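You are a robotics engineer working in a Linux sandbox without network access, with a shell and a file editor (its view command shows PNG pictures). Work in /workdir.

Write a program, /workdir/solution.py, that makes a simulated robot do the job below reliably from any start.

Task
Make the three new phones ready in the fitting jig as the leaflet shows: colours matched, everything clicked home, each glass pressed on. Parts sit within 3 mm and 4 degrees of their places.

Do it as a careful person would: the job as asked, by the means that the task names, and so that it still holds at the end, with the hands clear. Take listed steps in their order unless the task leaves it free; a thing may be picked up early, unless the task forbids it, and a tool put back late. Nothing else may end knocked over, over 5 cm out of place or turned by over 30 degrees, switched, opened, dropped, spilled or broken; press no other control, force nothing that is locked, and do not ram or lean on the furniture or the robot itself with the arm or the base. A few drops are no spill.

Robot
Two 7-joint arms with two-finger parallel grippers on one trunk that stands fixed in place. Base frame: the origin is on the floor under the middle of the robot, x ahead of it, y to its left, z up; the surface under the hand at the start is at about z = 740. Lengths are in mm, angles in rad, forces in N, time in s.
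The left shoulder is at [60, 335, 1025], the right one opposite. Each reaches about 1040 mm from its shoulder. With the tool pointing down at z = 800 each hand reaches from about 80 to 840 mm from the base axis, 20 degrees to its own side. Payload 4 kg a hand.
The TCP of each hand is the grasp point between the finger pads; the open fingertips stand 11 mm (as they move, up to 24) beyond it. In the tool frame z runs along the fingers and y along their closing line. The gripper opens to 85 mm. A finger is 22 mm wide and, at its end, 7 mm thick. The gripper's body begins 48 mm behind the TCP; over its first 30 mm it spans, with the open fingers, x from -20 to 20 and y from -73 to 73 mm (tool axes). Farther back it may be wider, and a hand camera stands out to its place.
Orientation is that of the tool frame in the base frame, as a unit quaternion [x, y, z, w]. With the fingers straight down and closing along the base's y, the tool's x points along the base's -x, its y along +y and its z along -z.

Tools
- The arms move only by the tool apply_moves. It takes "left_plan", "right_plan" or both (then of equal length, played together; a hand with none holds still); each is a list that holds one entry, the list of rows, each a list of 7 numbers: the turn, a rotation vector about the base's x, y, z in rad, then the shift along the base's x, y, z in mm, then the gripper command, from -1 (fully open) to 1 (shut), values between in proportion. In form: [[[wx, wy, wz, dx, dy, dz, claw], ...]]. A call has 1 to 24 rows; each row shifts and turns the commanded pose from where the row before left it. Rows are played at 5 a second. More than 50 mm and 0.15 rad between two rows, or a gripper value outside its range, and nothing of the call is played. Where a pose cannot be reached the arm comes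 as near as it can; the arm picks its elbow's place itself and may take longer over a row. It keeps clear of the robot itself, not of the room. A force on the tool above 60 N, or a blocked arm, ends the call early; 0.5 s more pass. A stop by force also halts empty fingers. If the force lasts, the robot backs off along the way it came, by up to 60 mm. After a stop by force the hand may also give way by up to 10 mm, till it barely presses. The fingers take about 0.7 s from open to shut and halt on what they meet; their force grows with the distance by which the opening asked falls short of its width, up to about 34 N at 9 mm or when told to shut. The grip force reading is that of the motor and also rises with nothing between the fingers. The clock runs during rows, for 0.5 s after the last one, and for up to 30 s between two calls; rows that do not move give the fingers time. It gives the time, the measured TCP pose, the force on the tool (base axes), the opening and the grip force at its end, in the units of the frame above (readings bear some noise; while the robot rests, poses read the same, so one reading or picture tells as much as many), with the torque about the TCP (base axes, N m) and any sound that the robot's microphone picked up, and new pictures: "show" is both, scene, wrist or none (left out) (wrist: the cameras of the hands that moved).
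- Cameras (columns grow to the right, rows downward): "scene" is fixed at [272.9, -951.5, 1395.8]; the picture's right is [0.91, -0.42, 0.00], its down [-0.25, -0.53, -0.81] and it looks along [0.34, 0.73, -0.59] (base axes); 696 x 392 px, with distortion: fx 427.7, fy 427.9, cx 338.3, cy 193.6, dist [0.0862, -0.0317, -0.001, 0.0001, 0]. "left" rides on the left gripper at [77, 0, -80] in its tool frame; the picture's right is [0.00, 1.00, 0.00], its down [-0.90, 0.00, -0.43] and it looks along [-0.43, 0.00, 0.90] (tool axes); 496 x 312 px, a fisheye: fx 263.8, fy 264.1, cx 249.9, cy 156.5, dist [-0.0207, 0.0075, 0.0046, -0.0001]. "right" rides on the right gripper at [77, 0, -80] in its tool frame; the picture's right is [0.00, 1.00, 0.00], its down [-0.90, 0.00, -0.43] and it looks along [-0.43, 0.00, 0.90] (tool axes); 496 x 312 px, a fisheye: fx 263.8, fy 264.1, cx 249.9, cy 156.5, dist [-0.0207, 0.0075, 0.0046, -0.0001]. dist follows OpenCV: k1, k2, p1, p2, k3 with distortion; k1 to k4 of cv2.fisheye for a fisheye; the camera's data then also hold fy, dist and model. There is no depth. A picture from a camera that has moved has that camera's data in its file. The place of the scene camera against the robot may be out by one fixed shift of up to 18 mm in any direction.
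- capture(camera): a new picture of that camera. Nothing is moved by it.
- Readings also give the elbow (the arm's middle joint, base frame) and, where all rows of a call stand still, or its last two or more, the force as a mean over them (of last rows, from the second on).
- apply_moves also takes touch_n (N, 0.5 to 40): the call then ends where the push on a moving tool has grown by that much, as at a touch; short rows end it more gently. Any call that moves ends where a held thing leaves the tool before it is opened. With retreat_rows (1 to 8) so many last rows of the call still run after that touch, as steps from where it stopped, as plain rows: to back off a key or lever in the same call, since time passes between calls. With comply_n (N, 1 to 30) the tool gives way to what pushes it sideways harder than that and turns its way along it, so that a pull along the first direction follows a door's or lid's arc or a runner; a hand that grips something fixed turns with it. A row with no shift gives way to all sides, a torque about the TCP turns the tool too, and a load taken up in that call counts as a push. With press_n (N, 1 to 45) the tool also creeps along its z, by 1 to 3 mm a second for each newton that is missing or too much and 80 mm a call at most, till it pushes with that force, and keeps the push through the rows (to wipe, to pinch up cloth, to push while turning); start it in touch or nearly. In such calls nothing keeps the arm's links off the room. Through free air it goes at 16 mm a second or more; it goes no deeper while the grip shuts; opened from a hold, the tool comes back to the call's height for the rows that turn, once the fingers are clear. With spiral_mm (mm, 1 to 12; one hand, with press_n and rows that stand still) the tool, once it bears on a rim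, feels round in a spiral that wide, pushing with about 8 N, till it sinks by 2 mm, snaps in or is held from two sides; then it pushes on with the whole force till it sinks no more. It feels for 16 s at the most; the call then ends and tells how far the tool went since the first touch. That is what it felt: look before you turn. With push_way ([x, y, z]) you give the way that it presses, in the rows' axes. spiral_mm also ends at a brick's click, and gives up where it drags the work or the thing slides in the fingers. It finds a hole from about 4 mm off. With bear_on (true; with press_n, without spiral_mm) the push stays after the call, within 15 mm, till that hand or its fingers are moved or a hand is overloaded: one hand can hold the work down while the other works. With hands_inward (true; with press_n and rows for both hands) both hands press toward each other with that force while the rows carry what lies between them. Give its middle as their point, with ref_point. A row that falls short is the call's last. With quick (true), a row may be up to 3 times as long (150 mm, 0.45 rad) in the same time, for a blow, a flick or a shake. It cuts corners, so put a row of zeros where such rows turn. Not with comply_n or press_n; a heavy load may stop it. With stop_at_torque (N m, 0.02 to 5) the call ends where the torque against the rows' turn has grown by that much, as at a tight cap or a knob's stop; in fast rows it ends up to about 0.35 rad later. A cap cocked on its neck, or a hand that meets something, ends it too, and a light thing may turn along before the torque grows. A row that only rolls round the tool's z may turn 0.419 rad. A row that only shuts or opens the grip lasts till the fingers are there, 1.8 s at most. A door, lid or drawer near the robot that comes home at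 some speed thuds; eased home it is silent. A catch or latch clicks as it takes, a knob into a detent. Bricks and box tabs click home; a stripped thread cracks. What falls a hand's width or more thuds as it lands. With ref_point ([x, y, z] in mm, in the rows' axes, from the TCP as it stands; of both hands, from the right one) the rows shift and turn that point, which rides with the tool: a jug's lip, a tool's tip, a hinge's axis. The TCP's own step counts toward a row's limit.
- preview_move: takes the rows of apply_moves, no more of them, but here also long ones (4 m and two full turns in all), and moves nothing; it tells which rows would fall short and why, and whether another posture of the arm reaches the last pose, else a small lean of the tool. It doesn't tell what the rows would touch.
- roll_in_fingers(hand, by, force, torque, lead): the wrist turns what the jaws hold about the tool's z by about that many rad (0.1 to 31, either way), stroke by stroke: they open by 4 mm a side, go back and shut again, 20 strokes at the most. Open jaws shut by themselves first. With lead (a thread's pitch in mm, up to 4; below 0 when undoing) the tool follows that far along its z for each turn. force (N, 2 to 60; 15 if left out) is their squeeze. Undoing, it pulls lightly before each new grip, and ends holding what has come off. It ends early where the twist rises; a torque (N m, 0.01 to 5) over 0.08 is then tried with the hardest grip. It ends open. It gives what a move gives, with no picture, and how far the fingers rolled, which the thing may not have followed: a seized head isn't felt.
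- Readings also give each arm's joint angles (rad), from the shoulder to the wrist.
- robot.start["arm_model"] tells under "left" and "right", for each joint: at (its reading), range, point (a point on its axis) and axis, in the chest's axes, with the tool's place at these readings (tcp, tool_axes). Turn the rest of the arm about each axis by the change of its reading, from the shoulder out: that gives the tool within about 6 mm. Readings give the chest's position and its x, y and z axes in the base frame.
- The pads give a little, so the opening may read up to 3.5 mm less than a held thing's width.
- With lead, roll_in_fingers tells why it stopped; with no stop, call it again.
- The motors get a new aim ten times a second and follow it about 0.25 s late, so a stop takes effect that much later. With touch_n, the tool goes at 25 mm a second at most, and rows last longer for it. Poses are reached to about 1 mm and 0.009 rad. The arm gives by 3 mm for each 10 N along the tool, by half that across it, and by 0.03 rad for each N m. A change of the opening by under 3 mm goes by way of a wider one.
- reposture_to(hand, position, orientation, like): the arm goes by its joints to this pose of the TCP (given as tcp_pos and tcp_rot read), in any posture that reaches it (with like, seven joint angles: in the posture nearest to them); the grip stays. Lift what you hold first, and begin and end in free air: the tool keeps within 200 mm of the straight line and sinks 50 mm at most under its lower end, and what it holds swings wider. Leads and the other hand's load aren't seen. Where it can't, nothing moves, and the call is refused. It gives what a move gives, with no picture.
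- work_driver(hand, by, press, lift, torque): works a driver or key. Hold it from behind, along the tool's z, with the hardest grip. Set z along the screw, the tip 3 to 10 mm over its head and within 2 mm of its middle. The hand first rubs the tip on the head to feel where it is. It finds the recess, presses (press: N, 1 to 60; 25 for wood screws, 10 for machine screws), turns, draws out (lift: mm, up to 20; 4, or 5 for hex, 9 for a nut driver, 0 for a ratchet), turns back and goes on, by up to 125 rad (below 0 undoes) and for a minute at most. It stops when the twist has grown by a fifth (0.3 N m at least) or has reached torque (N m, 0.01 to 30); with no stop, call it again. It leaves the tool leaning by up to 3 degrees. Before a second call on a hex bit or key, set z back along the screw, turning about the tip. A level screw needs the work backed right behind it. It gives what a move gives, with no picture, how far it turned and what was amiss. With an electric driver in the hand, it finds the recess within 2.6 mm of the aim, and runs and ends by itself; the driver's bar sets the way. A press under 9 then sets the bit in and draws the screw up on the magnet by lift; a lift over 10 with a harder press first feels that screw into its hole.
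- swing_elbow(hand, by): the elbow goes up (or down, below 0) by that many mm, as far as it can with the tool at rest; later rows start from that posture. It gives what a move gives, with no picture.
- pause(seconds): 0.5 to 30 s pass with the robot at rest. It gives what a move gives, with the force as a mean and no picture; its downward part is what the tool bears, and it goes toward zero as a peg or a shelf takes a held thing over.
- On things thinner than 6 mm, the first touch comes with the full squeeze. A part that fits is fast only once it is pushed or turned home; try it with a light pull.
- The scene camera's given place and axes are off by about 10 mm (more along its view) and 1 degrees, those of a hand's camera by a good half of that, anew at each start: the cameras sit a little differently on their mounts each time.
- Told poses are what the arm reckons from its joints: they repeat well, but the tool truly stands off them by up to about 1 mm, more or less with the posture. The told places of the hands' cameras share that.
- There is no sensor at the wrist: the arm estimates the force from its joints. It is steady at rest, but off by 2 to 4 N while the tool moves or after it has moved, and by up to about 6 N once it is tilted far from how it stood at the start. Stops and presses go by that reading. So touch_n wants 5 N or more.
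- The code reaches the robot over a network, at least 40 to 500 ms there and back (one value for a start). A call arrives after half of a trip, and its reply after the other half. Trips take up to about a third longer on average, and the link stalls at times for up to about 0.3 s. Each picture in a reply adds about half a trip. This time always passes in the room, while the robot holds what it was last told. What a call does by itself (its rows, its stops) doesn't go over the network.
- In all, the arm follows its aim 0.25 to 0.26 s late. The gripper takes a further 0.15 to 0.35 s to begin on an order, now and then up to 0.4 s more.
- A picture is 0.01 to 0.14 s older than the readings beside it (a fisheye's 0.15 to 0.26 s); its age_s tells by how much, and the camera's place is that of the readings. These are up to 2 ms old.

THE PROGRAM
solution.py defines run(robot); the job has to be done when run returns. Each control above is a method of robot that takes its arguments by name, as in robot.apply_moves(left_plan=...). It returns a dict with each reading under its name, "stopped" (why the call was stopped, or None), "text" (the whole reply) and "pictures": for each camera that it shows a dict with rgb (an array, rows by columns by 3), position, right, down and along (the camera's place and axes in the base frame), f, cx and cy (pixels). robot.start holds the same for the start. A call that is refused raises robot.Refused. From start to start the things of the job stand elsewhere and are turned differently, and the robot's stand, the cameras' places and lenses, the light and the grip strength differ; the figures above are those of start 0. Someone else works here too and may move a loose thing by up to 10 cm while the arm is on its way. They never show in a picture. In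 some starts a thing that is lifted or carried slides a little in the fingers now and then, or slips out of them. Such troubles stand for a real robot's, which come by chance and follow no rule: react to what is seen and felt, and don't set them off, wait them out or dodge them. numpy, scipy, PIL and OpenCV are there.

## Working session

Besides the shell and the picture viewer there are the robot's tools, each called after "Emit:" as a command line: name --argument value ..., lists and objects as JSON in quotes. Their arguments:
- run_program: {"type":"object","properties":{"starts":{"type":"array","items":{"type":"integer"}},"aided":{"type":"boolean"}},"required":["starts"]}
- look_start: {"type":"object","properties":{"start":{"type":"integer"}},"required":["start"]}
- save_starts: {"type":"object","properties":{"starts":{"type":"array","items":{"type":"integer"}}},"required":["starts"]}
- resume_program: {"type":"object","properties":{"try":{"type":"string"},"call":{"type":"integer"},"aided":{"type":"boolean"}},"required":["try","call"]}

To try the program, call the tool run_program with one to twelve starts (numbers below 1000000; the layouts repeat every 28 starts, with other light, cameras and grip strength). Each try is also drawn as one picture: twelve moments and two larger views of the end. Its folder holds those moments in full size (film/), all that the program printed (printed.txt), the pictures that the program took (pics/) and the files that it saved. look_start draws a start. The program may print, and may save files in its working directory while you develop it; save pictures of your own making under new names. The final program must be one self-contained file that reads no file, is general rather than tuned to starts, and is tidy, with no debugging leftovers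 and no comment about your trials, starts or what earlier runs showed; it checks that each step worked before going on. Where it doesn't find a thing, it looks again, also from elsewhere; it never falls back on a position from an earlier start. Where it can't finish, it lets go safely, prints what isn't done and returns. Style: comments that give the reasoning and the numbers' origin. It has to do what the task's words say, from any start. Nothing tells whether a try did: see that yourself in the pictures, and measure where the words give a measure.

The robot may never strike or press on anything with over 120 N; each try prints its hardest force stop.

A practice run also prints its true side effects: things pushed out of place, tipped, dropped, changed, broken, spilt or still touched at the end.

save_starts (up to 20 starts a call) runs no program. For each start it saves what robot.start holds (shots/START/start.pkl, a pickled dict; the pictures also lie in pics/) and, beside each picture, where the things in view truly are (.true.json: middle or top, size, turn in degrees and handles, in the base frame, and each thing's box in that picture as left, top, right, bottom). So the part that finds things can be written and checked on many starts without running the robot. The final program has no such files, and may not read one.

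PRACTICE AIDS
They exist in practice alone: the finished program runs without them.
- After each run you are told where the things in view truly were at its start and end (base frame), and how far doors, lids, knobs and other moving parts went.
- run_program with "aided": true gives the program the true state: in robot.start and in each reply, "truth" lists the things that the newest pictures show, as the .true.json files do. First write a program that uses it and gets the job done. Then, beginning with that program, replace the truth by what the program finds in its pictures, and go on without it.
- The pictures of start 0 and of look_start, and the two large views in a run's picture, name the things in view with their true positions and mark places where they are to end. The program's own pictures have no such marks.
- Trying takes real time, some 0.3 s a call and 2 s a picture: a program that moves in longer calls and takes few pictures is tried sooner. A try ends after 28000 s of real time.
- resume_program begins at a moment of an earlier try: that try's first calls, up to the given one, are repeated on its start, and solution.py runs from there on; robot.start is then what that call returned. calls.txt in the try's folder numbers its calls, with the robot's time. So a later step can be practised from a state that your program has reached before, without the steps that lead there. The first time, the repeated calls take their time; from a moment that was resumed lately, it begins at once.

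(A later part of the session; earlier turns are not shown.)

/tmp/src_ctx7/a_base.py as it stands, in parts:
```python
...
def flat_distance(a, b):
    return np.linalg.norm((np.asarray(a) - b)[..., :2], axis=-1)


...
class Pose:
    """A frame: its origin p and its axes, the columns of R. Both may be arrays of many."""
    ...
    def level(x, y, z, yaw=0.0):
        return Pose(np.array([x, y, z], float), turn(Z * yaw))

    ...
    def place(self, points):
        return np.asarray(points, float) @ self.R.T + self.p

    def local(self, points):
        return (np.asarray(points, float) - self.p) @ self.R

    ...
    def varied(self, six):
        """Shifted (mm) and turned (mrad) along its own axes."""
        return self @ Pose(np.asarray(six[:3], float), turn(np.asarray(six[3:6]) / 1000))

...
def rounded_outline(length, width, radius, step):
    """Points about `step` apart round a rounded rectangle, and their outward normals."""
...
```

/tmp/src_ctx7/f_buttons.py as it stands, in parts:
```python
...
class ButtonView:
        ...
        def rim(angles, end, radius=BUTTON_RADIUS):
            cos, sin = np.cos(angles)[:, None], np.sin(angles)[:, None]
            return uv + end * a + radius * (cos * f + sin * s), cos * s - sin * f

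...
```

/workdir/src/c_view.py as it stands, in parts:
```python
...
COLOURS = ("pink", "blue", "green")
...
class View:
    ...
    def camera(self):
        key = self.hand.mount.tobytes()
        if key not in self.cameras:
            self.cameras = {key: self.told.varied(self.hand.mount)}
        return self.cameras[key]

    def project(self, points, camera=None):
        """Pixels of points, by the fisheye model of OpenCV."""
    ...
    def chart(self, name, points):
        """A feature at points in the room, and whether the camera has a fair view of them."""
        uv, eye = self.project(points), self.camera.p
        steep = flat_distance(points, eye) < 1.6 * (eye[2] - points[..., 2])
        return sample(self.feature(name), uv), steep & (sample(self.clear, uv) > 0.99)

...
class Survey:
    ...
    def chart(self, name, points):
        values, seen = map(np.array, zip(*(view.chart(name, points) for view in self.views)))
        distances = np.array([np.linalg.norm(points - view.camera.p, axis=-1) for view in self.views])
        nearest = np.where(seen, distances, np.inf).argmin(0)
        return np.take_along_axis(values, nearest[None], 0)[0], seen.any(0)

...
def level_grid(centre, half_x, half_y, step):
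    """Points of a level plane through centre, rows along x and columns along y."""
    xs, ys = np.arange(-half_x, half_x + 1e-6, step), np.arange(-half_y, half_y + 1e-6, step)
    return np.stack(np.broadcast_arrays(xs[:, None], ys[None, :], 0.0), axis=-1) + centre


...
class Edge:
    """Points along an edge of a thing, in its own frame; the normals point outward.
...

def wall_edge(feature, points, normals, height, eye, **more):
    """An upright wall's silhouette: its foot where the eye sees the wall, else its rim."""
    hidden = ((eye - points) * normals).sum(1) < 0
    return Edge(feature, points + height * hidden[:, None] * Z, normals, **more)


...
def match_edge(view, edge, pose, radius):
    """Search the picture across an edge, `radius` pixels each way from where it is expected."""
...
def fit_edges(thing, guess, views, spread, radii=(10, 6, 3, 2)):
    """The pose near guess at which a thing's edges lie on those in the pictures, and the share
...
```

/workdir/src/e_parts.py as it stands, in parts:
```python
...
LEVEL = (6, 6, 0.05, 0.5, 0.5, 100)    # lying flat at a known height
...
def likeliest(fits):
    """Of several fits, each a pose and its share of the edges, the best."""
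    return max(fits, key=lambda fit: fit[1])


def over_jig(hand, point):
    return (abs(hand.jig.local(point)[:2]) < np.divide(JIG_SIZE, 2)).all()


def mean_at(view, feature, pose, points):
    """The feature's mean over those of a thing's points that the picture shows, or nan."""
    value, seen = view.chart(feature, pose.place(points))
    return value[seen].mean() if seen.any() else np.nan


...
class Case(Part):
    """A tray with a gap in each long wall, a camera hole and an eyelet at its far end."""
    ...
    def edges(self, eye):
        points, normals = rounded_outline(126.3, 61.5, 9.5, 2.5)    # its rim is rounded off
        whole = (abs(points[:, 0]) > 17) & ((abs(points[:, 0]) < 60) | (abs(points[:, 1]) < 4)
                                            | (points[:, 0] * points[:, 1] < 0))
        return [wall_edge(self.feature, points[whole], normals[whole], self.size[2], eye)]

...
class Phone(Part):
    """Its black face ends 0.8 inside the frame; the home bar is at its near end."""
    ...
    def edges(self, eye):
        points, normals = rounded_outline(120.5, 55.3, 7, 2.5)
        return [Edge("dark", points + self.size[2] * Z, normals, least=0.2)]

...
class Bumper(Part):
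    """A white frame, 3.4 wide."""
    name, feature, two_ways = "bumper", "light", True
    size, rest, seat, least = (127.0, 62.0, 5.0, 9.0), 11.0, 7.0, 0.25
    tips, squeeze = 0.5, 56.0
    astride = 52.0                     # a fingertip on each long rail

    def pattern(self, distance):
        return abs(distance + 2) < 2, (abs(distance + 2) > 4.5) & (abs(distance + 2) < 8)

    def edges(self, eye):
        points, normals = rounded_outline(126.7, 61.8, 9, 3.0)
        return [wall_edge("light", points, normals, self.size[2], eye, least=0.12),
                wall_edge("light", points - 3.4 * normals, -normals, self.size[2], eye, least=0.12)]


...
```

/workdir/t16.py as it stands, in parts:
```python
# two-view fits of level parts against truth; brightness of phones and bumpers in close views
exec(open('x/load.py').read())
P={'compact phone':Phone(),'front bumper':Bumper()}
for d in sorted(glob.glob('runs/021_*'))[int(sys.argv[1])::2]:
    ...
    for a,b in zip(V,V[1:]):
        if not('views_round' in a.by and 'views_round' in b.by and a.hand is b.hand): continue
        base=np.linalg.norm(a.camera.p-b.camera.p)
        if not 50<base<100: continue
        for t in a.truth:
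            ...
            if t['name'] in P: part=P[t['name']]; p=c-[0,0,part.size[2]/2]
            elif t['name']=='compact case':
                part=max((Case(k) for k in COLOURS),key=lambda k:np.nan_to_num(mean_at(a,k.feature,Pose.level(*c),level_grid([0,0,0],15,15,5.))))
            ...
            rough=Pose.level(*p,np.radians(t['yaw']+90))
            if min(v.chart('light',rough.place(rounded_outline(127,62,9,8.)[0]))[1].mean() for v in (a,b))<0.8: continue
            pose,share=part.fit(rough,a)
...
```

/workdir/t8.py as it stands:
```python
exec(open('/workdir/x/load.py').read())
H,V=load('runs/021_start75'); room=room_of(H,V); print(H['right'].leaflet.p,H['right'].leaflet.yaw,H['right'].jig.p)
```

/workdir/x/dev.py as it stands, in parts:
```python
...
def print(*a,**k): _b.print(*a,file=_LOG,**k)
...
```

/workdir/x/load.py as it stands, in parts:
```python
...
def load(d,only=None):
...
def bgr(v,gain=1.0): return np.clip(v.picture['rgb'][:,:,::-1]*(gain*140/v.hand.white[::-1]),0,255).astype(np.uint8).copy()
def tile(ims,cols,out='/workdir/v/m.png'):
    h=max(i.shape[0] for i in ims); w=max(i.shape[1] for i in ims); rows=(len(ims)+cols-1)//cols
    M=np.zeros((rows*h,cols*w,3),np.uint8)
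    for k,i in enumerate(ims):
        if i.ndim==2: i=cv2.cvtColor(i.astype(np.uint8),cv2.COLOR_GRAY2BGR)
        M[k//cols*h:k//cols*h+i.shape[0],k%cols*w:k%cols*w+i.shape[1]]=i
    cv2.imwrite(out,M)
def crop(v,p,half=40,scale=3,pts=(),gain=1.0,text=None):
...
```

```bash
cd /workdir && sed -i "s/50<base<100/50<base<150/; s/for v in (a,b))<0.8/for v in (a,b))<0.62/" t16.py; (python3 t16.py 0 > /tmp/t16_0.txt 2>&1 &) ; python3 t16.py 1 > /tmp/t16_1.txt 2>&1; sleep 10; cat /tmp/t16_0.txt /tmp/t16_1.txt | sed 's/np.float64//g' | wc -l;  cat /tmp/t16_0.txt /tmp/t16_1.txt | sed 's/np.float64//g' | head -70; grep -h "find True" runs/021_*/log.txt | grep case | awk '{print $8}' | sort | uniq -c
```

```text
56
start60 35 bumper base 131 one 0.64 z11.0 | free 0.74 dz 0.6 tilt 0.9 | level 0.69 [(0.6), (0.6), (0.6), (0.6), (8.7)]
start60 36 bumper base 79 one 0.76 z11.0 | free 0.73 dz 0.8 tilt 0.5 | level 0.66 [(0.9), (0.9), (0.9), (0.8), (0.9)]
start60 54 pink case base 131 one 0.92 z-0.6 | free 0.74 dz 0.0 tilt 6.4 | level 0.69 [(0.0), (0.1), (0.0), (0.0), (0.1)]
start60 54 green case base 131 one 0.90 z-0.0 | free 0.87 dz -0.9 tilt 1.8 | level 0.69 [(-0.9), (-0.9), (-0.9), (-0.9), (-0.9)]
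start60 55 pink case base 79 one 0.76 z-0.0 | free 0.86 dz 0.7 tilt 3.5 | level 0.75 [(0.9), (0.7), (0.8), (0.7), (0.9)]
start60 55 green case base 79 one 1.01 z-4.0 | free 0.98 dz 2.5 tilt 1.9 | level 0.75 [(2.6), (2.5), (2.7), (2.5), (2.8)]
start62 35 pink case base 131 one 0.83 z-0.0 | free 0.87 dz -1.4 tilt 1.8 | level 0.68 [(-1.4), (-1.4), (-1.3), (-1.4), (-1.3)]
start62 36 pink case base 81 one 0.96 z-4.0 | free 0.86 dz 2.3 tilt 2.5 | level 0.76 [(2.6), (2.3), (2.5), (2.1), (2.6)]
start62 43 phone base 123 one 0.93 z11.0 | free 0.89 dz 0.5 tilt 0.5 | level 0.89 [(0.5), (0.5), (0.6), (-7.4), (0.6)]
start62 44 phone base 79 one 0.85 z11.0 | free 0.86 dz 0.0 tilt 0.3 | level 0.85 [(-0.1), (-0.1), (-0.0), (-2.2), (0.0)]
start66 38 pink case base 129 one 0.78 z-2.2 | free 0.72 dz 3.2 tilt 8.4 | level 0.53 [(3.2), (2.8), (3.3), (-9.4), (3.4)]
start66 38 green case base 129 one 0.89 z-0.0 | free 0.97 dz -1.6 tilt 1.6 | level 0.64 [(-1.6), (-1.6), (-1.6), (-1.6), (-1.6)]
start66 39 pink case base 77 one 0.87 z-3.6 | free 0.77 dz 2.8 tilt 2.3 | level 0.79 [(1.6), (2.8), (1.3), (1.6), (1.2)]
start66 39 green case base 77 one 0.98 z-3.5 | free 0.96 dz 2.3 tilt 1.4 | level 0.80 [(2.3), (2.2), (2.3), (2.2), (2.3)]
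start72 24 phone base 130 one 0.93 z11.0 | free 0.91 dz 0.2 tilt 0.2 | level 0.91 [(0.2), (0.2), (0.2), (0.2), (0.2)]
start72 25 phone base 79 one 0.93 z11.0 | free 0.95 dz 0.1 tilt 0.3 | level 0.95 [(0.1), (0.0), (0.1), (0.0), (0.1)]
start72 28 phone base 123 one 0.94 z11.0 | free 0.94 dz 0.3 tilt 0.3 | level 0.94 [(0.3), (0.3), (0.3), (0.3), (0.3)]
start72 29 phone base 80 one 0.93 z11.0 | free 0.96 dz 0.2 tilt 0.3 | level 0.96 [(0.2), (0.2), (0.2), (0.1), (0.2)]
start72 33 bumper base 79 one 0.72 z11.0 | free 0.73 dz -0.3 tilt 0.4 | level 0.71 [(0.2), (-0.2), (0.9), (-0.3), (1.0)]
start74 24 phone base 127 one 0.97 z11.0 | free 0.95 dz 0.1 tilt 0.4 | level 0.94 [(0.1), (0.1), (0.1), (0.1), (0.1)]
start74 25 phone base 75 one 0.97 z11.0 | free 0.97 dz 0.8 tilt 0.7 | level 0.97 [(0.8), (0.8), (0.8), (0.8), (0.9)]
start74 39 pink case base 131 one 0.78 z0.0 | free 0.73 dz -0.1 tilt 3.7 | level 0.56 [(-0.1), (-0.1), (-0.0), (-0.1), (-0.1)]
start74 40 pink case base 80 one 0.85 z0.5 | free 0.79 dz 0.4 tilt 4.2 | level 0.78 [(0.9), (0.4), (1.0), (0.7), (1.0)]
start74 42 pink case base 131 one 0.81 z-0.5 | free 0.63 dz 0.3 tilt 6.6 | level 0.61 [(0.1), (0.2), (0.3), (0.1), (0.3)]
start74 42 green case base 131 one 0.94 z0.0 | free 0.92 dz -0.5 tilt 2.7 | level 0.79 [(-0.5), (-0.4), (-0.4), (-0.4), (-0.4)]
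start74 43 pink case base 78 one 0.68 z-0.0 | free 0.62 dz 2.0 tilt 4.3 | level 0.60 [(2.0), (2.0), (2.1), (1.9), (2.0)]
start74 43 green case base 78 one 0.96 z-1.4 | free 0.95 dz 1.2 tilt 3.0 | level 0.95 [(1.4), (1.3), (1.4), (1.2), (1.5)]
start74 46 pink case base 128 one 0.81 z-3.5 | free 0.65 dz 3.8 tilt 1.7 | level 0.51 [(3.8), (3.8), (3.8), (-0.8), (3.8)]
start74 46 green case base 128 one 0.98 z0.0 | free 1.07 dz -0.1 tilt 2.9 | level 0.83 [(-0.1), (-0.1), (-0.1), (-0.1), (-0.1)]
start74 47 pink case base 79 one 0.78 z-0.0 | free 0.74 dz 2.3 tilt 3.6 | level 0.66 [(1.9), (1.8), (2.1), (1.8), (2.3)]
start74 50 pink case base 130 one 0.65 z-0.0 | free 0.64 dz 0.6 tilt 1.7 | level 0.55 [(0.4), (0.4), (0.6), (-2.6), (0.3)]
start74 50 green case base 130 one 1.00 z0.0 | free 1.05 dz -0.1 tilt 3.0 | level 0.72 [(-0.1), (-0.1), (-0.1), (-0.1), (-0.1)]
start74 51 pink case base 79 one 0.69 z-0.0 | free 0.72 dz 1.2 tilt 2.1 | level 0.69 [(1.2), (1.1), (1.2), (1.1), (1.3)]
start74 54 pink case base 131 one 0.60 z-0.0 | free 0.64 dz 0.3 tilt 1.8 | level 0.57 [(0.4), (0.3), (0.4), (-1.6), (0.6)]
start74 54 green case base 131 one 0.98 z0.0 | free 0.89 dz 0.2 tilt 2.1 | level 0.80 [(0.4), (0.2), (0.4), (0.3), (0.3)]
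start74 55 pink case base 78 one 0.78 z-0.0 | free 0.80 dz 2.2 tilt 4.6 | level 0.70 [(2.4), (2.2), (2.5), (2.1), (2.6)]
start74 68 pink case base 129 one 0.89 z-1.4 | free 0.83 dz 0.1 tilt 2.4 | level 0.80 [(0.1), (0.1), (0.1), (0.0), (0.1)]
start74 69 phone base 79 one 1.05 z11.0 | free 0.87 dz 0.9 tilt 1.1 | level 0.84 [(0.9), (0.9), (1.0), (0.1), (1.5)]
start61 24 pink case base 132 one 0.91 z0.0 | free 0.86 dz 1.2 tilt 0.3 | level 0.77 [(1.1), (1.2), (1.2), (1.2), (1.2)]
start61 36 bumper base 79 one 0.96 z11.0 | free 0.73 dz 0.7 tilt 0.8 | level 0.72 [(0.8), (0.7), (0.9), (0.7), (0.7)]
start64 28 phone base 123 one 0.97 z11.0 | free 0.95 dz 0.5 tilt 0.4 | level 0.95 [(0.5), (0.5), (0.5), (0.5), (0.5)]
start64 29 phone base 77 one 0.94 z11.0 | free 0.95 dz 0.6 tilt 0.3 | level 0.95 [(0.6), (0.5), (0.6), (0.5), (0.6)]
start68 39 pink case base 78 one 0.87 z0.0 | free 0.96 dz 0.0 tilt 2.8 | level 0.81 [(0.0), (-0.0), (0.1), (-0.1), (0.1)]
start73 24 phone base 132 one 0.84 z11.0 | free 0.85 dz 1.5 tilt 0.4 | level 0.60 [(1.5), (1.4), (1.5), (-21.0), (1.5)]
start73 25 phone base 77 one 0.94 z11.0 | free 0.91 dz 0.6 tilt 1.0 | level 0.92 [(0.6), (0.6), (0.7), (-0.3), (13.4)]
start73 31 pink case base 133 one 0.93 z-3.6 | free 0.76 dz 3.2 tilt 5.1 | level 0.56 [(3.2), (3.2), (3.2), (3.2), (5.4)]
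start73 55 pink case base 131 one 0.98 z0.0 | free 0.86 dz 0.6 tilt 3.0 | level 0.73 [(0.6), (0.6), (0.6), (0.6), (0.6)]
start73 59 pink case base 131 one 1.00 z0.0 | free 0.94 dz 0.2 tilt 2.7 | level 0.79 [(0.2), (0.2), (0.2), (0.2), (0.2)]
start75 31 green case base 130 one 0.89 z-0.0 | free 0.86 dz -0.0 tilt 2.2 | level 0.82 [(-0.0), (-0.0), (-0.0), (-0.0), (-0.0)]
start75 32 phone base 80 one 0.82 z11.0 | free 0.70 dz -5.1 tilt 6.6 | level 0.68 [(-5.1), (-5.2), (-4.9), (-5.4), (5.6)]
start75 38 pink case base 131 one 0.93 z-2.2 | free 0.66 dz 0.9 tilt 2.0 | level 0.67 [(0.9), (1.1), (0.9), (1.0), (1.0)]
start75 39 pink case base 79 one 0.86 z0.0 | free 0.86 dz 0.5 tilt 0.5 | level 0.87 [(0.5), (0.5), (0.5), (0.4), (0.5)]
start75 40 pink case base 136 one 0.97 z0.0 | free 0.67 dz 2.0 tilt 9.9 | level 0.63 [(2.0), (2.0), (2.1), (2.0), (2.3)]
start75 40 green case base 136 one 0.90 z-0.0 | free 0.71 dz 2.1 tilt 4.3 | level 0.50 [(2.3), (2.7), (2.1), (1.6), (2.8)]
start75 41 pink case base 132 one 0.96 z-5.5 | free 0.69 dz 5.1 tilt 7.4 | level 0.57 [(5.1), (10.1), (5.1), (5.1), (5.1)]
start75 42 pink case base 80 one 0.79 z-0.0 | free 0.78 dz -1.3 tilt 5.3 | level 0.53 [(-1.3), (-1.4), (-1.3), (-1.5), (-1.1)]
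      1 -163.
      1 737.
      1 737.5]
     40 740.
      1 740.4]
      1 740.]
      1 741.1]
```

```bash
cd /workdir && cat > t17.py <<'E'
exec(open('x/load.py').read())
ims=[]
for d,ns,col in (('runs/021_start60',(54,55,56),'green'),('runs/021_start75',(40,41,42),'pink')):
    H,V=load(d); part=Case(col)
    t=max((t for t in V[ns[0]].truth if t['name']=='compact case'),key=lambda t:np.nan_to_num(mean_at(V[ns[0]],col,Pose.level(*t['centre']),level_grid([0,0,0],15,15,5.))))
    print(t)
    rough=Pose.level(*t['centre'][:2],740,np.radians(t['yaw']+90))
    pose,sh=likeliest(fit_edges(part,rough.varied([x,0,0,0,0,0]),[V[n] for n in ns],LEVEL) for x in (-7.5,7.5)); print(pose.p,sh)
    for n in ns:
        v=V[n]; e=part.edges(pose.local(v.camera.p))[0]
        ims.append(crop(v,pose.p,110,2.6,[(pose.place(e.points),(0,0,255))]))
tile(ims,3)
E
python3 t17.py
```

```text
{'name': 'compact case', 'centre': [585.0, 297.0, 743.0], 'size': [62.0, 142.0, 7.0], 'yaw': -89.0, 'tilt': 0, 'foot_top_z': [740.0, 747.0]}
[577.2 295.6 740. ] 0.7194244604316546
{'name': 'compact case', 'centre': [529.0, 142.0, 743.0], 'size': [62.0, 142.0, 7.0], 'yaw': -88.0, 'tilt': 0, 'foot_top_z': [740.0, 747.0]}
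[522.4 143.9 740. ] 0.6968325791855203
```

View /workdir/v/m.png

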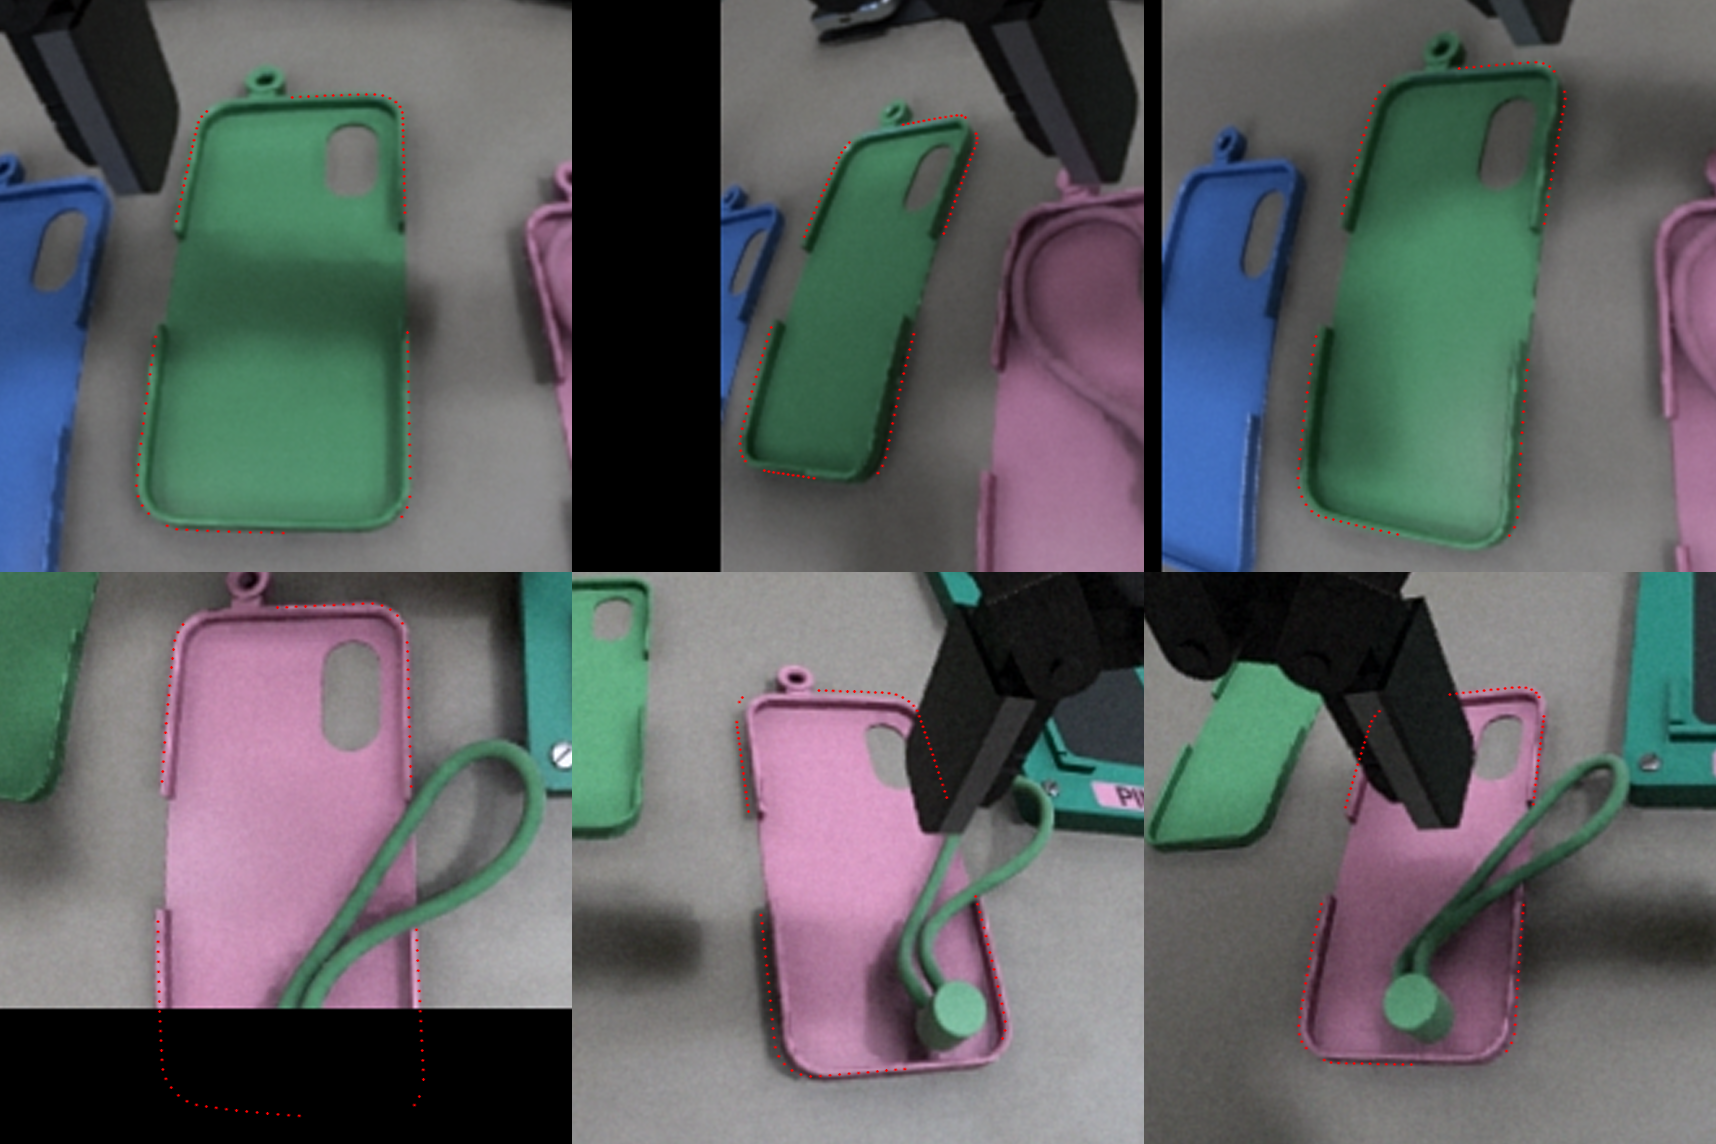

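```bash
cd /workdir && cat > t18.py <<'E'
# calibrate silhouette models: length, width, foot height, rim height
exec(open('x/load.py').read())
from scipy.optimize import least_squares
kind=sys.argv[1]
rows=[]
for d in sorted(glob.glob('runs/021_*')):
    H,V=load(d)
    tri=[V[k:k+3] for k in range(len(V)-2) if all('views_round' in v.by for v in V[k:k+3]) and abs(V[k].camera.p[1]-V[k+1].camera.p[1])>100 and V[k].hand is V[k+2].hand]
    for vs in tri[:8]:
        a=vs[2]
        for t in a.truth:
            c=np.array(t['centre'],float)
            if over_jig(a.hand,c) or t.get('tilt',9)>1 or t['name']!={'c':'compact case','b':'front bumper','p':'compact phone'}[kind]: continue
            if kind=='c': part=max((Case(k) for k in COLOURS),key=lambda k:np.nan_to_num(mean_at(a,k.feature,Pose.level(*c),level_grid([0,0,0],15,15,5.))))
            else: part={'b':Bumper(),'p':Phone()}[kind]
            rough=Pose.level(*c[:2],t['foot_top_z'][0],np.radians(t['yaw']+90))
            use=[v for v in vs if v.chart('light',rough.place(rounded_outline(127,62,9,8.)[0]))[1].mean()>0.5]
            if len(use)<2: continue
            pose,sh=likeliest(fit_edges(part,rough.varied([x,0,0,0,0,0]),use,LEVEL) for x in ((-7.5,7.5) if kind=='c' else (0,)))
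            if sh<0.55: continue
            # linear system for this instance: x,y,yaw | dL,dW,dfoot,drim (per edge set)
            A=[];B=[];r=[]
            for v in use:
                for j,e in enumerate(part.edges(pose.local(v.camera.p))):
                    m=match_edge(v,e,pose,3); k=m.found
                    def mis(P,pose=pose): return ((v.project(pose.place(P))-m.target)*m.across).sum(1)[k]
                    r0=mis(e.points); top=(e.points[:,2]>1)[:,None]
                    A.append(np.stack([(mis(e.points,pose.varied(s))-r0) for s in np.eye(6)[[0,1,5]]],1))
                    G=np.zeros((len(r0),8))
                    G[:,4*j:4*j+4]=np.stack([mis(e.points+s)-r0 for s in (e.normals*[.5,0,0],e.normals*[0,.5,0],~top*Z,top*Z)],1)
                    B.append(G); r.append(r0)
            rows.append(tuple(map(np.concatenate,(A,B,r))))
print(len(rows))
g=np.zeros(8); W=[np.ones(len(r)) for _,_,r in rows]
for it in range(8):
    N=np.eye(8)*1e-3; b=np.zeros(8)
    for (A,B,r),w in zip(rows,W):
        P=np.linalg.solve(A.T@(A*w[:,None]),(A*w[:,None]).T); B2=B-A@(P@B); r2=r-A@(P@r)
        N+=B2.T@(B2*w[:,None]); b+=B2.T@(w*r2)
    g=-np.linalg.solve(N,b); res=[]
    for k,((A,B,r),w) in enumerate(zip(rows,W)):
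        e=r+B@g; e=e-A@np.linalg.solve(A.T@(A*w[:,None]),A.T@(w*e)); W[k]=1/(1+(e/1.0)**2)**2; res.append(e)
    if it in(0,7): print(np.round(g,2).tolist(),np.median(abs(np.concatenate(res))),np.median(abs(np.concatenate([r for _,_,r in rows]))))
E
(python3 t18.py c > /tmp/c.txt 2>&1 &); python3 t18.py b; python3 t18.py p; sleep 15; cat /tmp/c.txt
```

```text
7
[-1.12, -0.27, 3.25, 0.53, 0.88, 1.54, 3.93, -0.88] 0.30841577305944157 0.6165455682192466
[-0.43, 0.01, 3.78, 0.28, 0.22, 1.37, 3.91, -0.62] 0.2962701852861318 0.6165455682192466
26
[-0.66, -0.28, -0.0, 0.65, -0.0, -0.0, -0.0, -0.0] 0.2093571597955438 0.23072142076165136
[-0.64, -0.33, -0.0, 0.66, -0.0, -0.0, -0.0, -0.0] 0.19701889764788416 0.23072142076165136
23
[0.28, 0.12, 1.25, -0.8, -0.0, -0.0, -0.0, -0.0] 0.46615444362414166 0.5286164694402363
[0.37, 0.51, 1.19, -1.36, -0.0, -0.0, -0.0, -0.0] 0.37271172930602436 0.5286164694402363
```

```bash
cd /workdir && python3 - <<'E'
s=open('t18.py').read()
s=s.replace("""    for vs in tri[:8]:
        a=vs[2]""","""    tri=[[V[k+1],V[k]] for k in range(len(V)-1) if 'look_for' in V[k].by and V[k+1].by[1]=='take_part' and V[k].hand is V[k+1].hand]
    for vs in tri:
        a=vs[1]""")
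s=s.replace("            rough=Pose.level(*c[:2]","            if flat_distance(c,vs[0].tool.p)>45: continue\n            rough=Pose.level(*c[:2]")
open('t19.py','w').write(s)
E
python3 - <<'E'
import pickle,glob
for f in sorted(glob.glob('/workdir/runs/021_start59/p0[5-7]*.pkl'))[:12]: print(pickle.load(open(f,'rb'))['by'])
E
(python3 t19.py c > /tmp/c.txt 2>&1 &); python3 t19.py b; python3 t19.py p; sleep 5; cat /tmp/c.txt
```

```text
['_look2', 'views_round', 'locate_button', 'park_strap']
['_look2', 'take_button', 'g', 'park_strap']
['_look2', 'views_round', 'locate_button', 'park_strap']
['_look2', 'views_round', 'locate_button', 'park_strap']
['_look2', 'views_round', 'locate_button', 'park_strap']
['_look2', 'take_button', 'g', 'park_strap']
['_look2', 'views_round', 'locate_button', 'park_strap']
['_look2', 'views_round', 'locate_button', 'park_strap']
['_look2', 'views_round', 'locate_button', 'park_strap']
['_look2', 'take_button', 'g', 'park_strap']
['_look2', 'views_round', 'locate_button', 'park_strap']
['_look2', 'views_round', 'locate_button', 'park_strap']
38
[-0.09, -0.02, 0.76, 0.07, 0.93, 1.16, 3.55, -1.83] 0.30878594684558136 0.39197174588575867
[-0.21, 0.06, -0.87, 0.05, 0.15, 1.16, 3.48, -1.14] 0.2829501478652253 0.39197174588575867
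40
[-0.28, -0.18, -0.0, 0.42, -0.0, -0.0, -0.0, -0.0] 0.2993432067857477 0.29745714241430377
[-0.27, -0.18, -0.0, 0.39, -0.0, -0.0, -0.0, -0.0] 0.2868664922752675 0.29745714241430377
34
[-0.31, 0.12, 1.32, -0.12, -0.0, -0.0, -0.0, -0.0] 0.41170569017062564 0.39411329533306033
[-0.07, 0.18, 2.27, -0.05, -0.0, -0.0, -0.0, -0.0] 0.3736491597458581 0.39411329533306033
```

```bash
cd /workdir && python3 - <<'E'
def sub(p,a,b,n=1):
    s=open(p).read(); assert s.count(a)>=1,(p,a); 
    if n==1: assert s.count(a)==1,(p,a,s.count(a))
    open(p,'w').write(s.replace(a,b))
# ---- view
sub('src/c_view.py','''def wall_edge(feature, points, normals, height, eye, **more):
    """An upright wall's silhouette: its foot where the eye sees the wall, else its rim."""
    hidden = ((eye - points) * normals).sum(1) < 0
    return Edge(feature, points + height * hidden[:, None] * Z, normals, **more)''','''def wall_edge(feature, points, normals, foot, rim, eye, **more):
    """An upright wall's silhouette: at its foot where the eye sees the wall, else at its rim."""
    hidden = ((eye - points) * normals).sum(1) < 0
    return Edge(feature, points + np.where(hidden, rim, foot)[:, None] * Z, normals, **more)''')
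# ---- parts
P='src/e_parts.py'
sub(P,'''        points, normals = rounded_outline(126.3, 61.5, 9.5, 2.5)    # its rim is rounded off
''','''        points, normals = rounded_outline(126.5, 61.8, 9.5, 2.5)    # its rim and foot are rounded off
''')
sub(P,"points[whole], normals[whole], self.size[2], eye)]","points[whole], normals[whole], 1.3, 6.2, eye)]")
sub(P,'''        return [wall_edge("light", points, normals, self.size[2], eye, least=0.12),
                wall_edge("light", points - 3.4 * normals, -normals, self.size[2], eye, least=0.12)]''','''        # Its walls lie in shade, so the bright band ends short of their foot.
        return [wall_edge("light", points, normals, 1.5, 5.0, eye, least=0.12),
                wall_edge("light", points - 3 * normals, -normals, 3.5, 4.2, eye, least=0.12)]''')
sub(P,'"""A white frame, 3.4 wide."""','"""A white frame, 3 wide."""')
E
sed -i 's/| level {shl:.2f}.,\[round.*$/| level {shl:.2f}'"'"',flush=True)/' t16.py; (python3 t16.py 0 > /tmp/t16_0.txt 2>&1 &) ; python3 t16.py 1 > /tmp/t16_1.txt 2>&1; sleep 10; cat /tmp/t16_0.txt /tmp/t16_1.txt | grep -v phone | cut -c6-; cat t12.py t13.py
```

```text
60 35 bumper base 131 one 0.88 z11.0 | free 0.88 dz 0.7 tilt 1.4 | level 0.89
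60 36 bumper base 79 one 0.88 z11.0 | free 0.83 dz 1.4 tilt 1.9 | level 0.80
60 54 pink case base 131 one 0.92 z-0.5 | free 0.74 dz 0.3 tilt 5.0 | level 0.72
60 54 green case base 131 one 0.91 z0.0 | free 0.90 dz -1.1 tilt 0.2 | level 0.88
60 55 pink case base 79 one 0.80 z-0.0 | free 0.87 dz 1.4 tilt 3.5 | level 0.78
60 55 green case base 79 one 0.89 z-0.0 | free 1.02 dz -1.2 tilt 0.6 | level 0.91
62 35 pink case base 131 one 0.81 z-0.0 | free 0.91 dz -1.4 tilt 0.3 | level 0.78
62 36 pink case base 81 one 0.82 z-0.0 | free 0.89 dz -1.8 tilt 0.7 | level 0.75
66 38 pink case base 129 one 0.84 z-3.6 | free 0.74 dz 4.7 tilt 6.5 | level 0.44
66 38 green case base 129 one 0.93 z-0.0 | free 0.99 dz -1.5 tilt 0.2 | level 0.88
66 39 pink case base 77 one 0.71 z-0.0 | free 0.78 dz -1.7 tilt 1.1 | level 0.65
66 39 green case base 77 one 0.97 z-0.0 | free 0.95 dz -1.4 tilt 0.2 | level 0.94
72 33 bumper base 79 one 0.93 z11.0 | free 0.93 dz 0.3 tilt 1.3 | level 0.92
74 39 pink case base 131 one 0.78 z0.0 | free 0.71 dz -0.6 tilt 1.8 | level 0.67
74 40 pink case base 80 one 0.73 z-0.0 | free 0.78 dz 0.9 tilt 2.7 | level 0.62
74 42 pink case base 131 one 0.81 z-0.6 | free 0.62 dz 0.7 tilt 5.5 | level 0.59
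74 42 green case base 131 one 0.89 z0.0 | free 0.93 dz -0.5 tilt 1.1 | level 0.92
74 43 pink case base 78 one 0.73 z-0.0 | free 0.67 dz 2.4 tilt 4.1 | level 0.57
74 43 green case base 78 one 0.94 z-0.0 | free 0.95 dz 0.4 tilt 1.4 | level 0.94
74 46 pink case base 128 one 0.79 z-2.8 | free 0.68 dz 3.7 tilt 1.5 | level 0.51
74 46 green case base 128 one 1.00 z0.0 | free 1.08 dz -0.3 tilt 1.2 | level 0.95
74 47 pink case base 79 one 0.75 z-0.0 | free 0.77 dz 2.1 tilt 1.8 | level 0.62
74 50 pink case base 130 one 0.77 z-4.7 | free 0.68 dz 5.8 tilt 1.5 | level 0.42
74 50 green case base 130 one 0.98 z0.0 | free 1.04 dz -0.3 tilt 1.4 | level 0.93
74 51 pink case base 79 one 0.76 z-0.0 | free 0.75 dz 2.9 tilt 4.3 | level 0.67
74 54 pink case base 131 one 0.75 z-2.7 | free 0.69 dz 3.5 tilt 1.5 | level 0.47
74 54 green case base 131 one 0.98 z0.0 | free 0.89 dz 0.1 tilt 0.5 | level 0.91
74 55 pink case base 78 one 0.81 z-0.0 | free 0.82 dz 2.2 tilt 3.4 | level 0.66
74 68 pink case base 129 one 0.82 z-0.0 | free 0.83 dz -1.3 tilt 0.8 | level 0.65
61 24 pink case base 132 one 0.91 z0.0 | free 0.87 dz 1.5 tilt 1.0 | level 0.72
61 36 bumper base 79 one 0.79 z11.0 | free 0.76 dz 1.2 tilt 2.9 | level 0.72
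68 39 pink case base 78 one 0.99 z0.0 | free 0.96 dz 0.6 tilt 2.5 | level 0.94
73 31 pink case base 133 one 0.93 z-3.1 | free 0.77 dz 3.2 tilt 4.0 | level 0.54
73 55 pink case base 131 one 0.98 z0.0 | free 0.86 dz 0.8 tilt 1.5 | level 0.86
73 59 pink case base 131 one 0.97 z0.0 | free 0.92 dz 0.2 tilt 1.3 | level 0.87
73 64 bumper base 78 one 0.77 z11.0 | free 0.87 dz -0.3 tilt 1.5 | level 0.78
75 31 green case base 130 one 0.92 z-0.0 | free 0.85 dz 0.4 tilt 1.9 | level 0.82
75 38 pink case base 131 one 0.95 z-1.8 | free 0.68 dz 0.9 tilt 0.7 | level 0.68
75 39 pink case base 79 one 0.82 z-0.0 | free 0.83 dz 0.2 tilt 2.0 | level 0.78
75 40 pink case base 136 one 0.89 z0.0 | free 0.67 dz 2.2 tilt 8.6 | level 0.58
75 40 green case base 136 one 0.99 z-0.0 | free 0.75 dz 1.5 tilt 3.2 | level 0.66
75 41 pink case base 132 one 0.97 z-4.4 | free 0.69 dz 4.4 tilt 6.3 | level 0.57
75 42 pink case base 80 one 0.83 z-0.0 | free 0.77 dz -1.3 tilt 3.8 | level 0.58
# regression of Part.fit / settle on all close pictures with truth
exec(open('x/load.py').read())
KIND={'compact case':[Case(c) for c in COLOURS],'compact phone':[Phone()],'front bumper':[Bumper()],'screen glass':[Glass()]}
rng=np.random.default_rng(1)
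def true_pose(t,part):
    P=Pose.level(*t['centre'][:2],t['centre'][2]-part.size[2]/2,np.radians(t['yaw']+90))
    return P.varied([-7.5*isinstance(part,Case),0,0,0,0,0])
def cases(dirs,kinds):
    for d in dirs:
        H,V=load(d)
        for v in V:
            by=v.by[1] if v.by[0]=='_look2' else v.by[0]
            if isinstance(v.tag,tuple) and v.tag[0] in KIND: c=np.array(v.tag[1]); names=[v.tag[0]]; by='set%d'%v.tag[2]
            elif by in('look_for','take_part','lies_at'): c=v.tool.p; names=KIND
            else: continue
            ts=[t for t in v.truth if t['name'] in names and flat_distance(t['centre'],c)<42]
            if not ts: continue
            t=max(ts,key=lambda t:t['foot_top_z'][1]-0.05*flat_distance(t['centre'],c))
            if t['name'] not in kinds: continue
            part=max(KIND[t['name']],key=lambda p:v.chart(p.feature,np.array([t['centre']],float))[0][0])
            yield d,v,by,t,part
if __name__=='__main__':
    kinds=[k for k in KIND if any(a in k for a in sys.argv[1].split(','))]
    rows={}; t0=time.time()
    for d,v,by,t,part in cases(RUNS+sorted(glob.glob('runs/016_*')),kinds):
        P=true_pose(t,part); r=P.varied([*rng.normal(0,1.5,2),rng.normal(0,2),0,0,rng.normal(0,35)])
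        pose,s=part.fit(r,v); e=pose.place([0,0,part.size[2]/2])-P.place([0,0,part.size[2]/2]); dy=np.degrees(wrap(2*(pose.yaw-P.yaw))/2)
        key=(t['name'][-6:],by,'jig' if flat_distance(P.p*[1,0,0],v.hand.jig.p*[1,0,0])<8 and abs(P.p[1]-v.hand.jig.p[1])<110 else '','tilt' if t['tilt']>1 else '')
        rows.setdefault(key,[]).append([s,*e,dy])
        if s<0.55 or abs(e[:2]).max()>2.3 or abs(e[2])>2.3 or abs(dy)>2 or abs(np.degrees(pose.tilt)-t['tilt'])>4.5: print(d[-11:],v.n,key,'s %.2f'%s,e,'dy %.1f'%dy,'tilt %.0f/%d'%(np.degrees(pose.tilt),t['tilt']),t['foot_top_z'])
    np.set_printoptions(precision=2)
    for k,a in sorted(rows.items()): a=np.array(a); print(k,len(a),'med',np.median(a,0),'sd',a.std(0))
    print('%.0fs'%(time.time()-t0))
exec(open('x/load.py').read())
NAME={'phone':'compact phone','bumper':'front bumper','glass':'screen glass'}
D=sum((sorted(glob.glob(p)) for p in sys.argv[2:]),[]) or RUNS+sorted(glob.glob('runs/016_*'))
for d in D[int(sys.argv[1])::2]:
    H,V=load(d); room=room_of(H,V); t0=time.time()
    T=list({(t['name'],tuple(t['centre'])):t for v in V[:24] for t in v.truth}.values())
    for part in [Case(c) for c in COLOURS]+[Phone(),Bumper(),Glass()]: room.search(part)
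    out=[]
    for th in room.loose:
        c=th.pose.place([0,0,th.part.size[2]/2])
        t=min([t for t in T if t['name']==NAME.get(th.part.name,'compact case')],key=lambda t:flat_distance(c,t['centre']))
        e=c-t['centre']+(7.5*th.pose.R[:,0] if 'case' in th.part.name else 0); dy=np.degrees(wrap(2*(th.pose.yaw-np.radians(t['yaw']+90)))/2)
        if abs(e[:2]).max()>4.5 or abs(e[2])>9 or abs(dy)>3: out.append((th.part.name,e.round().tolist(),round(dy)))
    B=np.array([t['centre'] for t in T if t['name']=='strap button'])
    S=[[(int(flat_distance(B,p).min()),int(len(q)*11)) for p,q in room.strap_patches(room.survey,c,*FIELD)] for c in COLOURS]
    print(d[-11:],len(room.loose),out,S,'%.0fs'%(time.time()-t0))
```

```bash
cd /workdir && grep -n "bumper ->" -A6 runs/021_start59/log.txt | head -30; python3 - <<'E'
exec(open('x/load.py').read())
H,V=load('runs/021_start59')
ns=[v.n for v in V if v.by[1] in('take_part','look_for') and any(t['name']=='front bumper' and flat_distance(t['centre'],v.tool.p)<30 and t['centre'][2]<756 for t in v.truth)]
print(ns); tile([cv2.resize(bgr(V[n])[::-1,::-1],None,fx=1.6,fy=1.6,interpolation=cv2.INTER_CUBIC) for n in ns[2:6]],2)
print({t['name'] for v in V for t in v.truth})
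print([t for t in V[ns[0]].truth if 'bumper' in t['name'] or 'stand' in t['name'] or 'rest' in t['name']])
E
```

```text
171:== bumper -> pink t=1143.3 pic 110
172-   p110 find True bumper [ 528.1 -148.2  751. ] y-20.4 t0.0 | true-est [-0.1 -0.8  0.5] yaw -20 tilt 0
173-   took left w61.6 pitch 0 tool yaw -20 bumper [ 527.6 -148.5  751.1] y-20.4 t0.0 | true-est [ 0.4 -0.5  0.4] yaw -20 tilt 0
174-   p112 in hand [1.5 0.2 1.4] [  0.  -30.8  -1. ] | true-est [-0.2 -0.4 -2. ] yaw 0 tilt 0
175-      >> l t 1165.4 [570.8 185.2 779.8] ['TOUCH']
176-   touch err [ 0.1 -0.1  3.5] rot [ 6.   1.2 -0.3] F [1.5, -0.1, -0.2]
177-      >> l t 1167.0 [571.  185.  777.7] ['heard: snap']
--
181:== bumper -> blue t=1171.2 pic 114
182-   p114 find True bumper [ 496.2 -231.7  751. ] y-20.4 t0.0 | true-est [-0.2 -1.3  0.5] yaw -20 tilt 0
183-   took left w61.9 pitch 4 tool yaw -20 bumper [ 496.5 -232.5  751. ] y-20.3 t0.0 | true-est [-0.5 -0.5  0.5] yaw -20 tilt 0
184-   p116 in hand [-0.4  0.9  0. ] [ 0.  -0.1 -3.9] | true-est [ 0.6 -1.   0. ] yaw 0 tilt 0
185-      >> l t 1193.7 [571.6  84.9 780.1] ['TOUCH']
186-   touch err [0.7 0.3 1.7] rot [-0.3  3.9  2.9] F [-1.0, 1.2, 2.6]
187-      >> l t 1195.4 [571.   84.9 778.4] ['heard: snap']
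--
191:== bumper -> green t=1200.0 pic 118
192-   p118 find True bumper [ 465.2 -316.8  751. ] y-20.6 t0.0 | true-est [-0.2 -0.2  0.5] yaw -20 tilt 0
193-   took right w61.9 pitch 0 tool yaw -21 bumper [ 466.1 -317.   751. ] y-20.6 t0.0 | true-est [-1.1  0.   0.5] yaw -20 tilt 0
194-   p120 in hand [-1.4  0.7  1.2] [  0.6  -5.1 -10.4] | true-est [-0.2 -1.2 -0.7] yaw -1 tilt 0
195-      >> r t 1225.5 [573.7 -14.4 777.4] ['heard: snap', 'TOUCH']
196-   touch err [0.3 0.  0.9] rot [0.5 1.  0.6] F [-0.3, -0.4, 1.6]
197-   release [572.2 -13.7 759.9] y-0.0 t0.1 F [-0.3, -0.4, 1.6] w61.9 joints 6
[110, 111, 114, 115, 118, 119]
{'front bumper', 'strap holder', 'strap button', 'compact case', 'screen glass', 'bumper rest', 'phone rest', 'hand strap', 'glass stand', 'leaflet', 'compact phone'}
[{'name': 'front bumper', 'centre': [528.0, -149.0, 754.0], 'size': [62.0, 127.0, 5.0], 'yaw': -110.0, 'tilt': 0, 'foot_top_z': [751.0, 756.0]}, {'name': 'front bumper', 'centre': [496.0, -233.0, 754.0], 'size': [62.0, 127.0, 5.0], 'yaw': -110.0, 'tilt': 0, 'foot_top_z': [751.0, 756.0]}, {'name': 'front bumper', 'centre': [465.0, -317.0, 754.0], 'size': [62.0, 127.0, 5.0], 'yaw': -110.0, 'tilt': 0, 'foot_top_z': [751.0, 756.0]}, {'name': 'bumper rest', 'centre': [496.0, -233.0, 745.0], 'size': [250.0, 110.0, 11.0], 'yaw': -110.0, 'tilt': 0, 'foot_top_z': [740.0, 751.0]}]
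```

View /workdir/v/m.png

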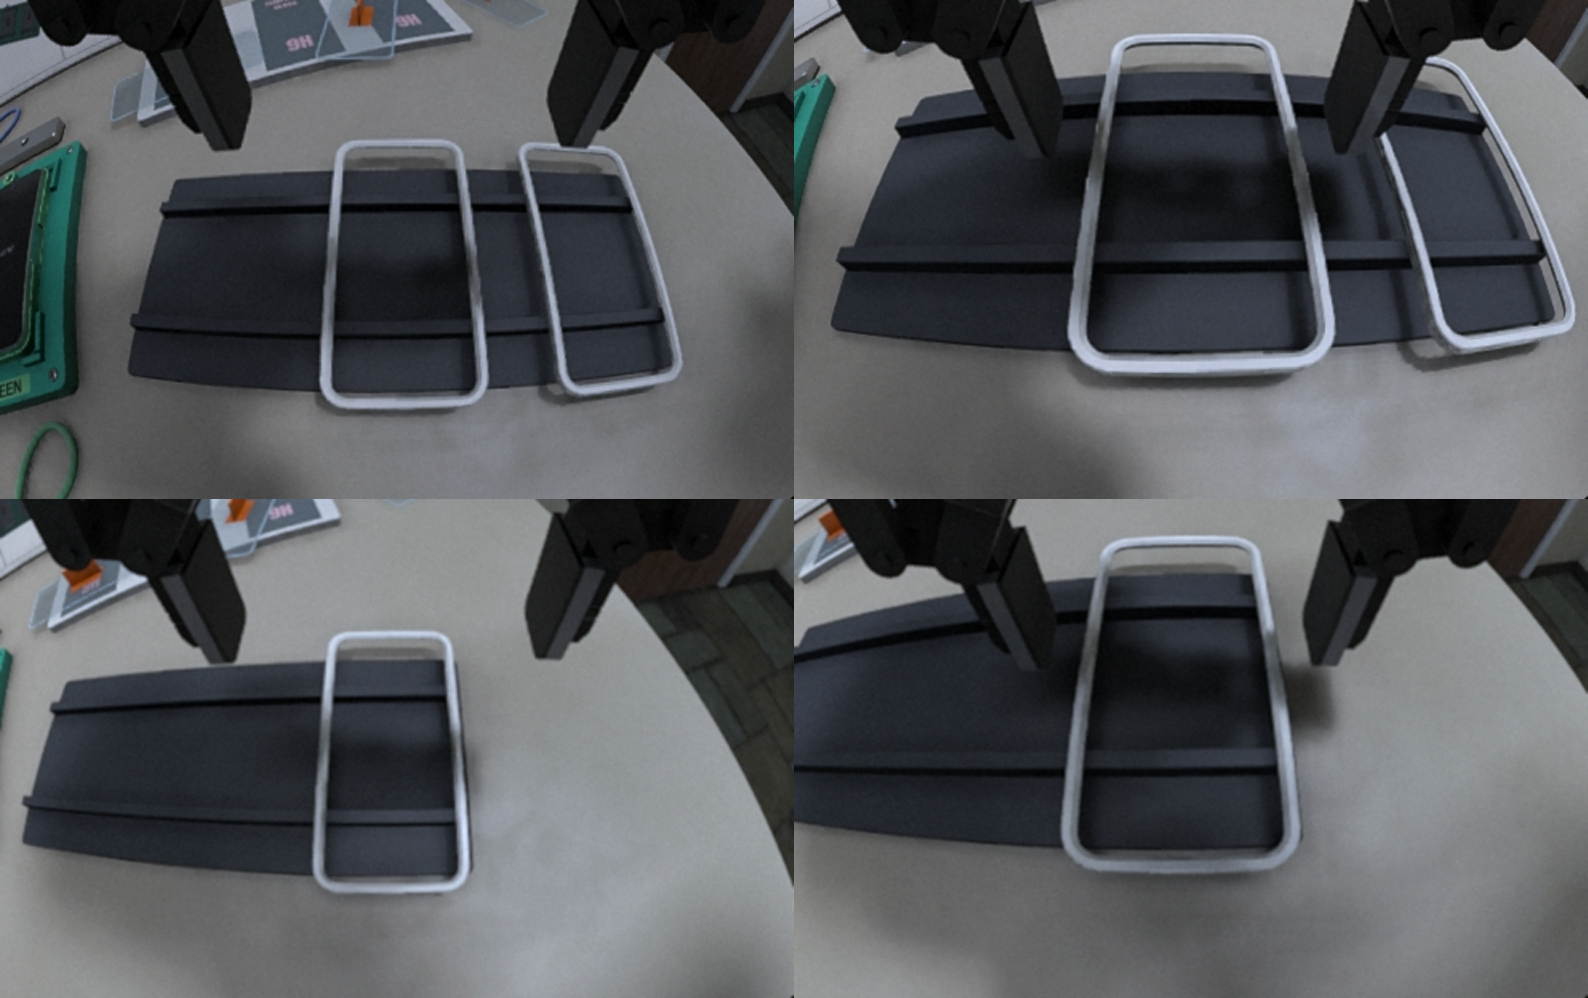

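```bash
cd /workdir && python3 - <<'E'
exec(open('x/load.py').read())
H,V=load('runs/021_start59')
ims=[]
P=Pose.level(496,-233,751,np.radians(-20.3))
for n,PP in ((114,P),(115,P)):
    v=V[n]
    pts=[(PP.place([(x,y,0) for x in (-33,-27,27,33) for y in range(-120,121,8)]),(0,0,255)),(PP.place([(x,y,-7) for x in (-55,55) for y in range(-120,121,8)]),(0,255,0))]
    ims.append(crop(v,PP.p,150,2.6,pts,gain=2.0))
tile(ims,2)
print([t for v in V[:24] for t in v.truth if t['name'] in('phone rest','glass stand')][:1],[t for v in V[:24] for t in v.truth if t['name'] in('phone rest',)][:1])
E
```

```text
[{'name': 'glass stand', 'centre': [714.0, -231.0, 744.0], 'size': [240.0, 128.0, 8.0], 'yaw': -91.0, 'tilt': 0, 'foot_top_z': [740.0, 748.0]}] [{'name': 'phone rest', 'centre': [716.0, 393.0, 745.0], 'size': [250.0, 110.0, 11.0], 'yaw': -87.0, 'tilt': 0, 'foot_top_z': [740.0, 751.0]}]
```

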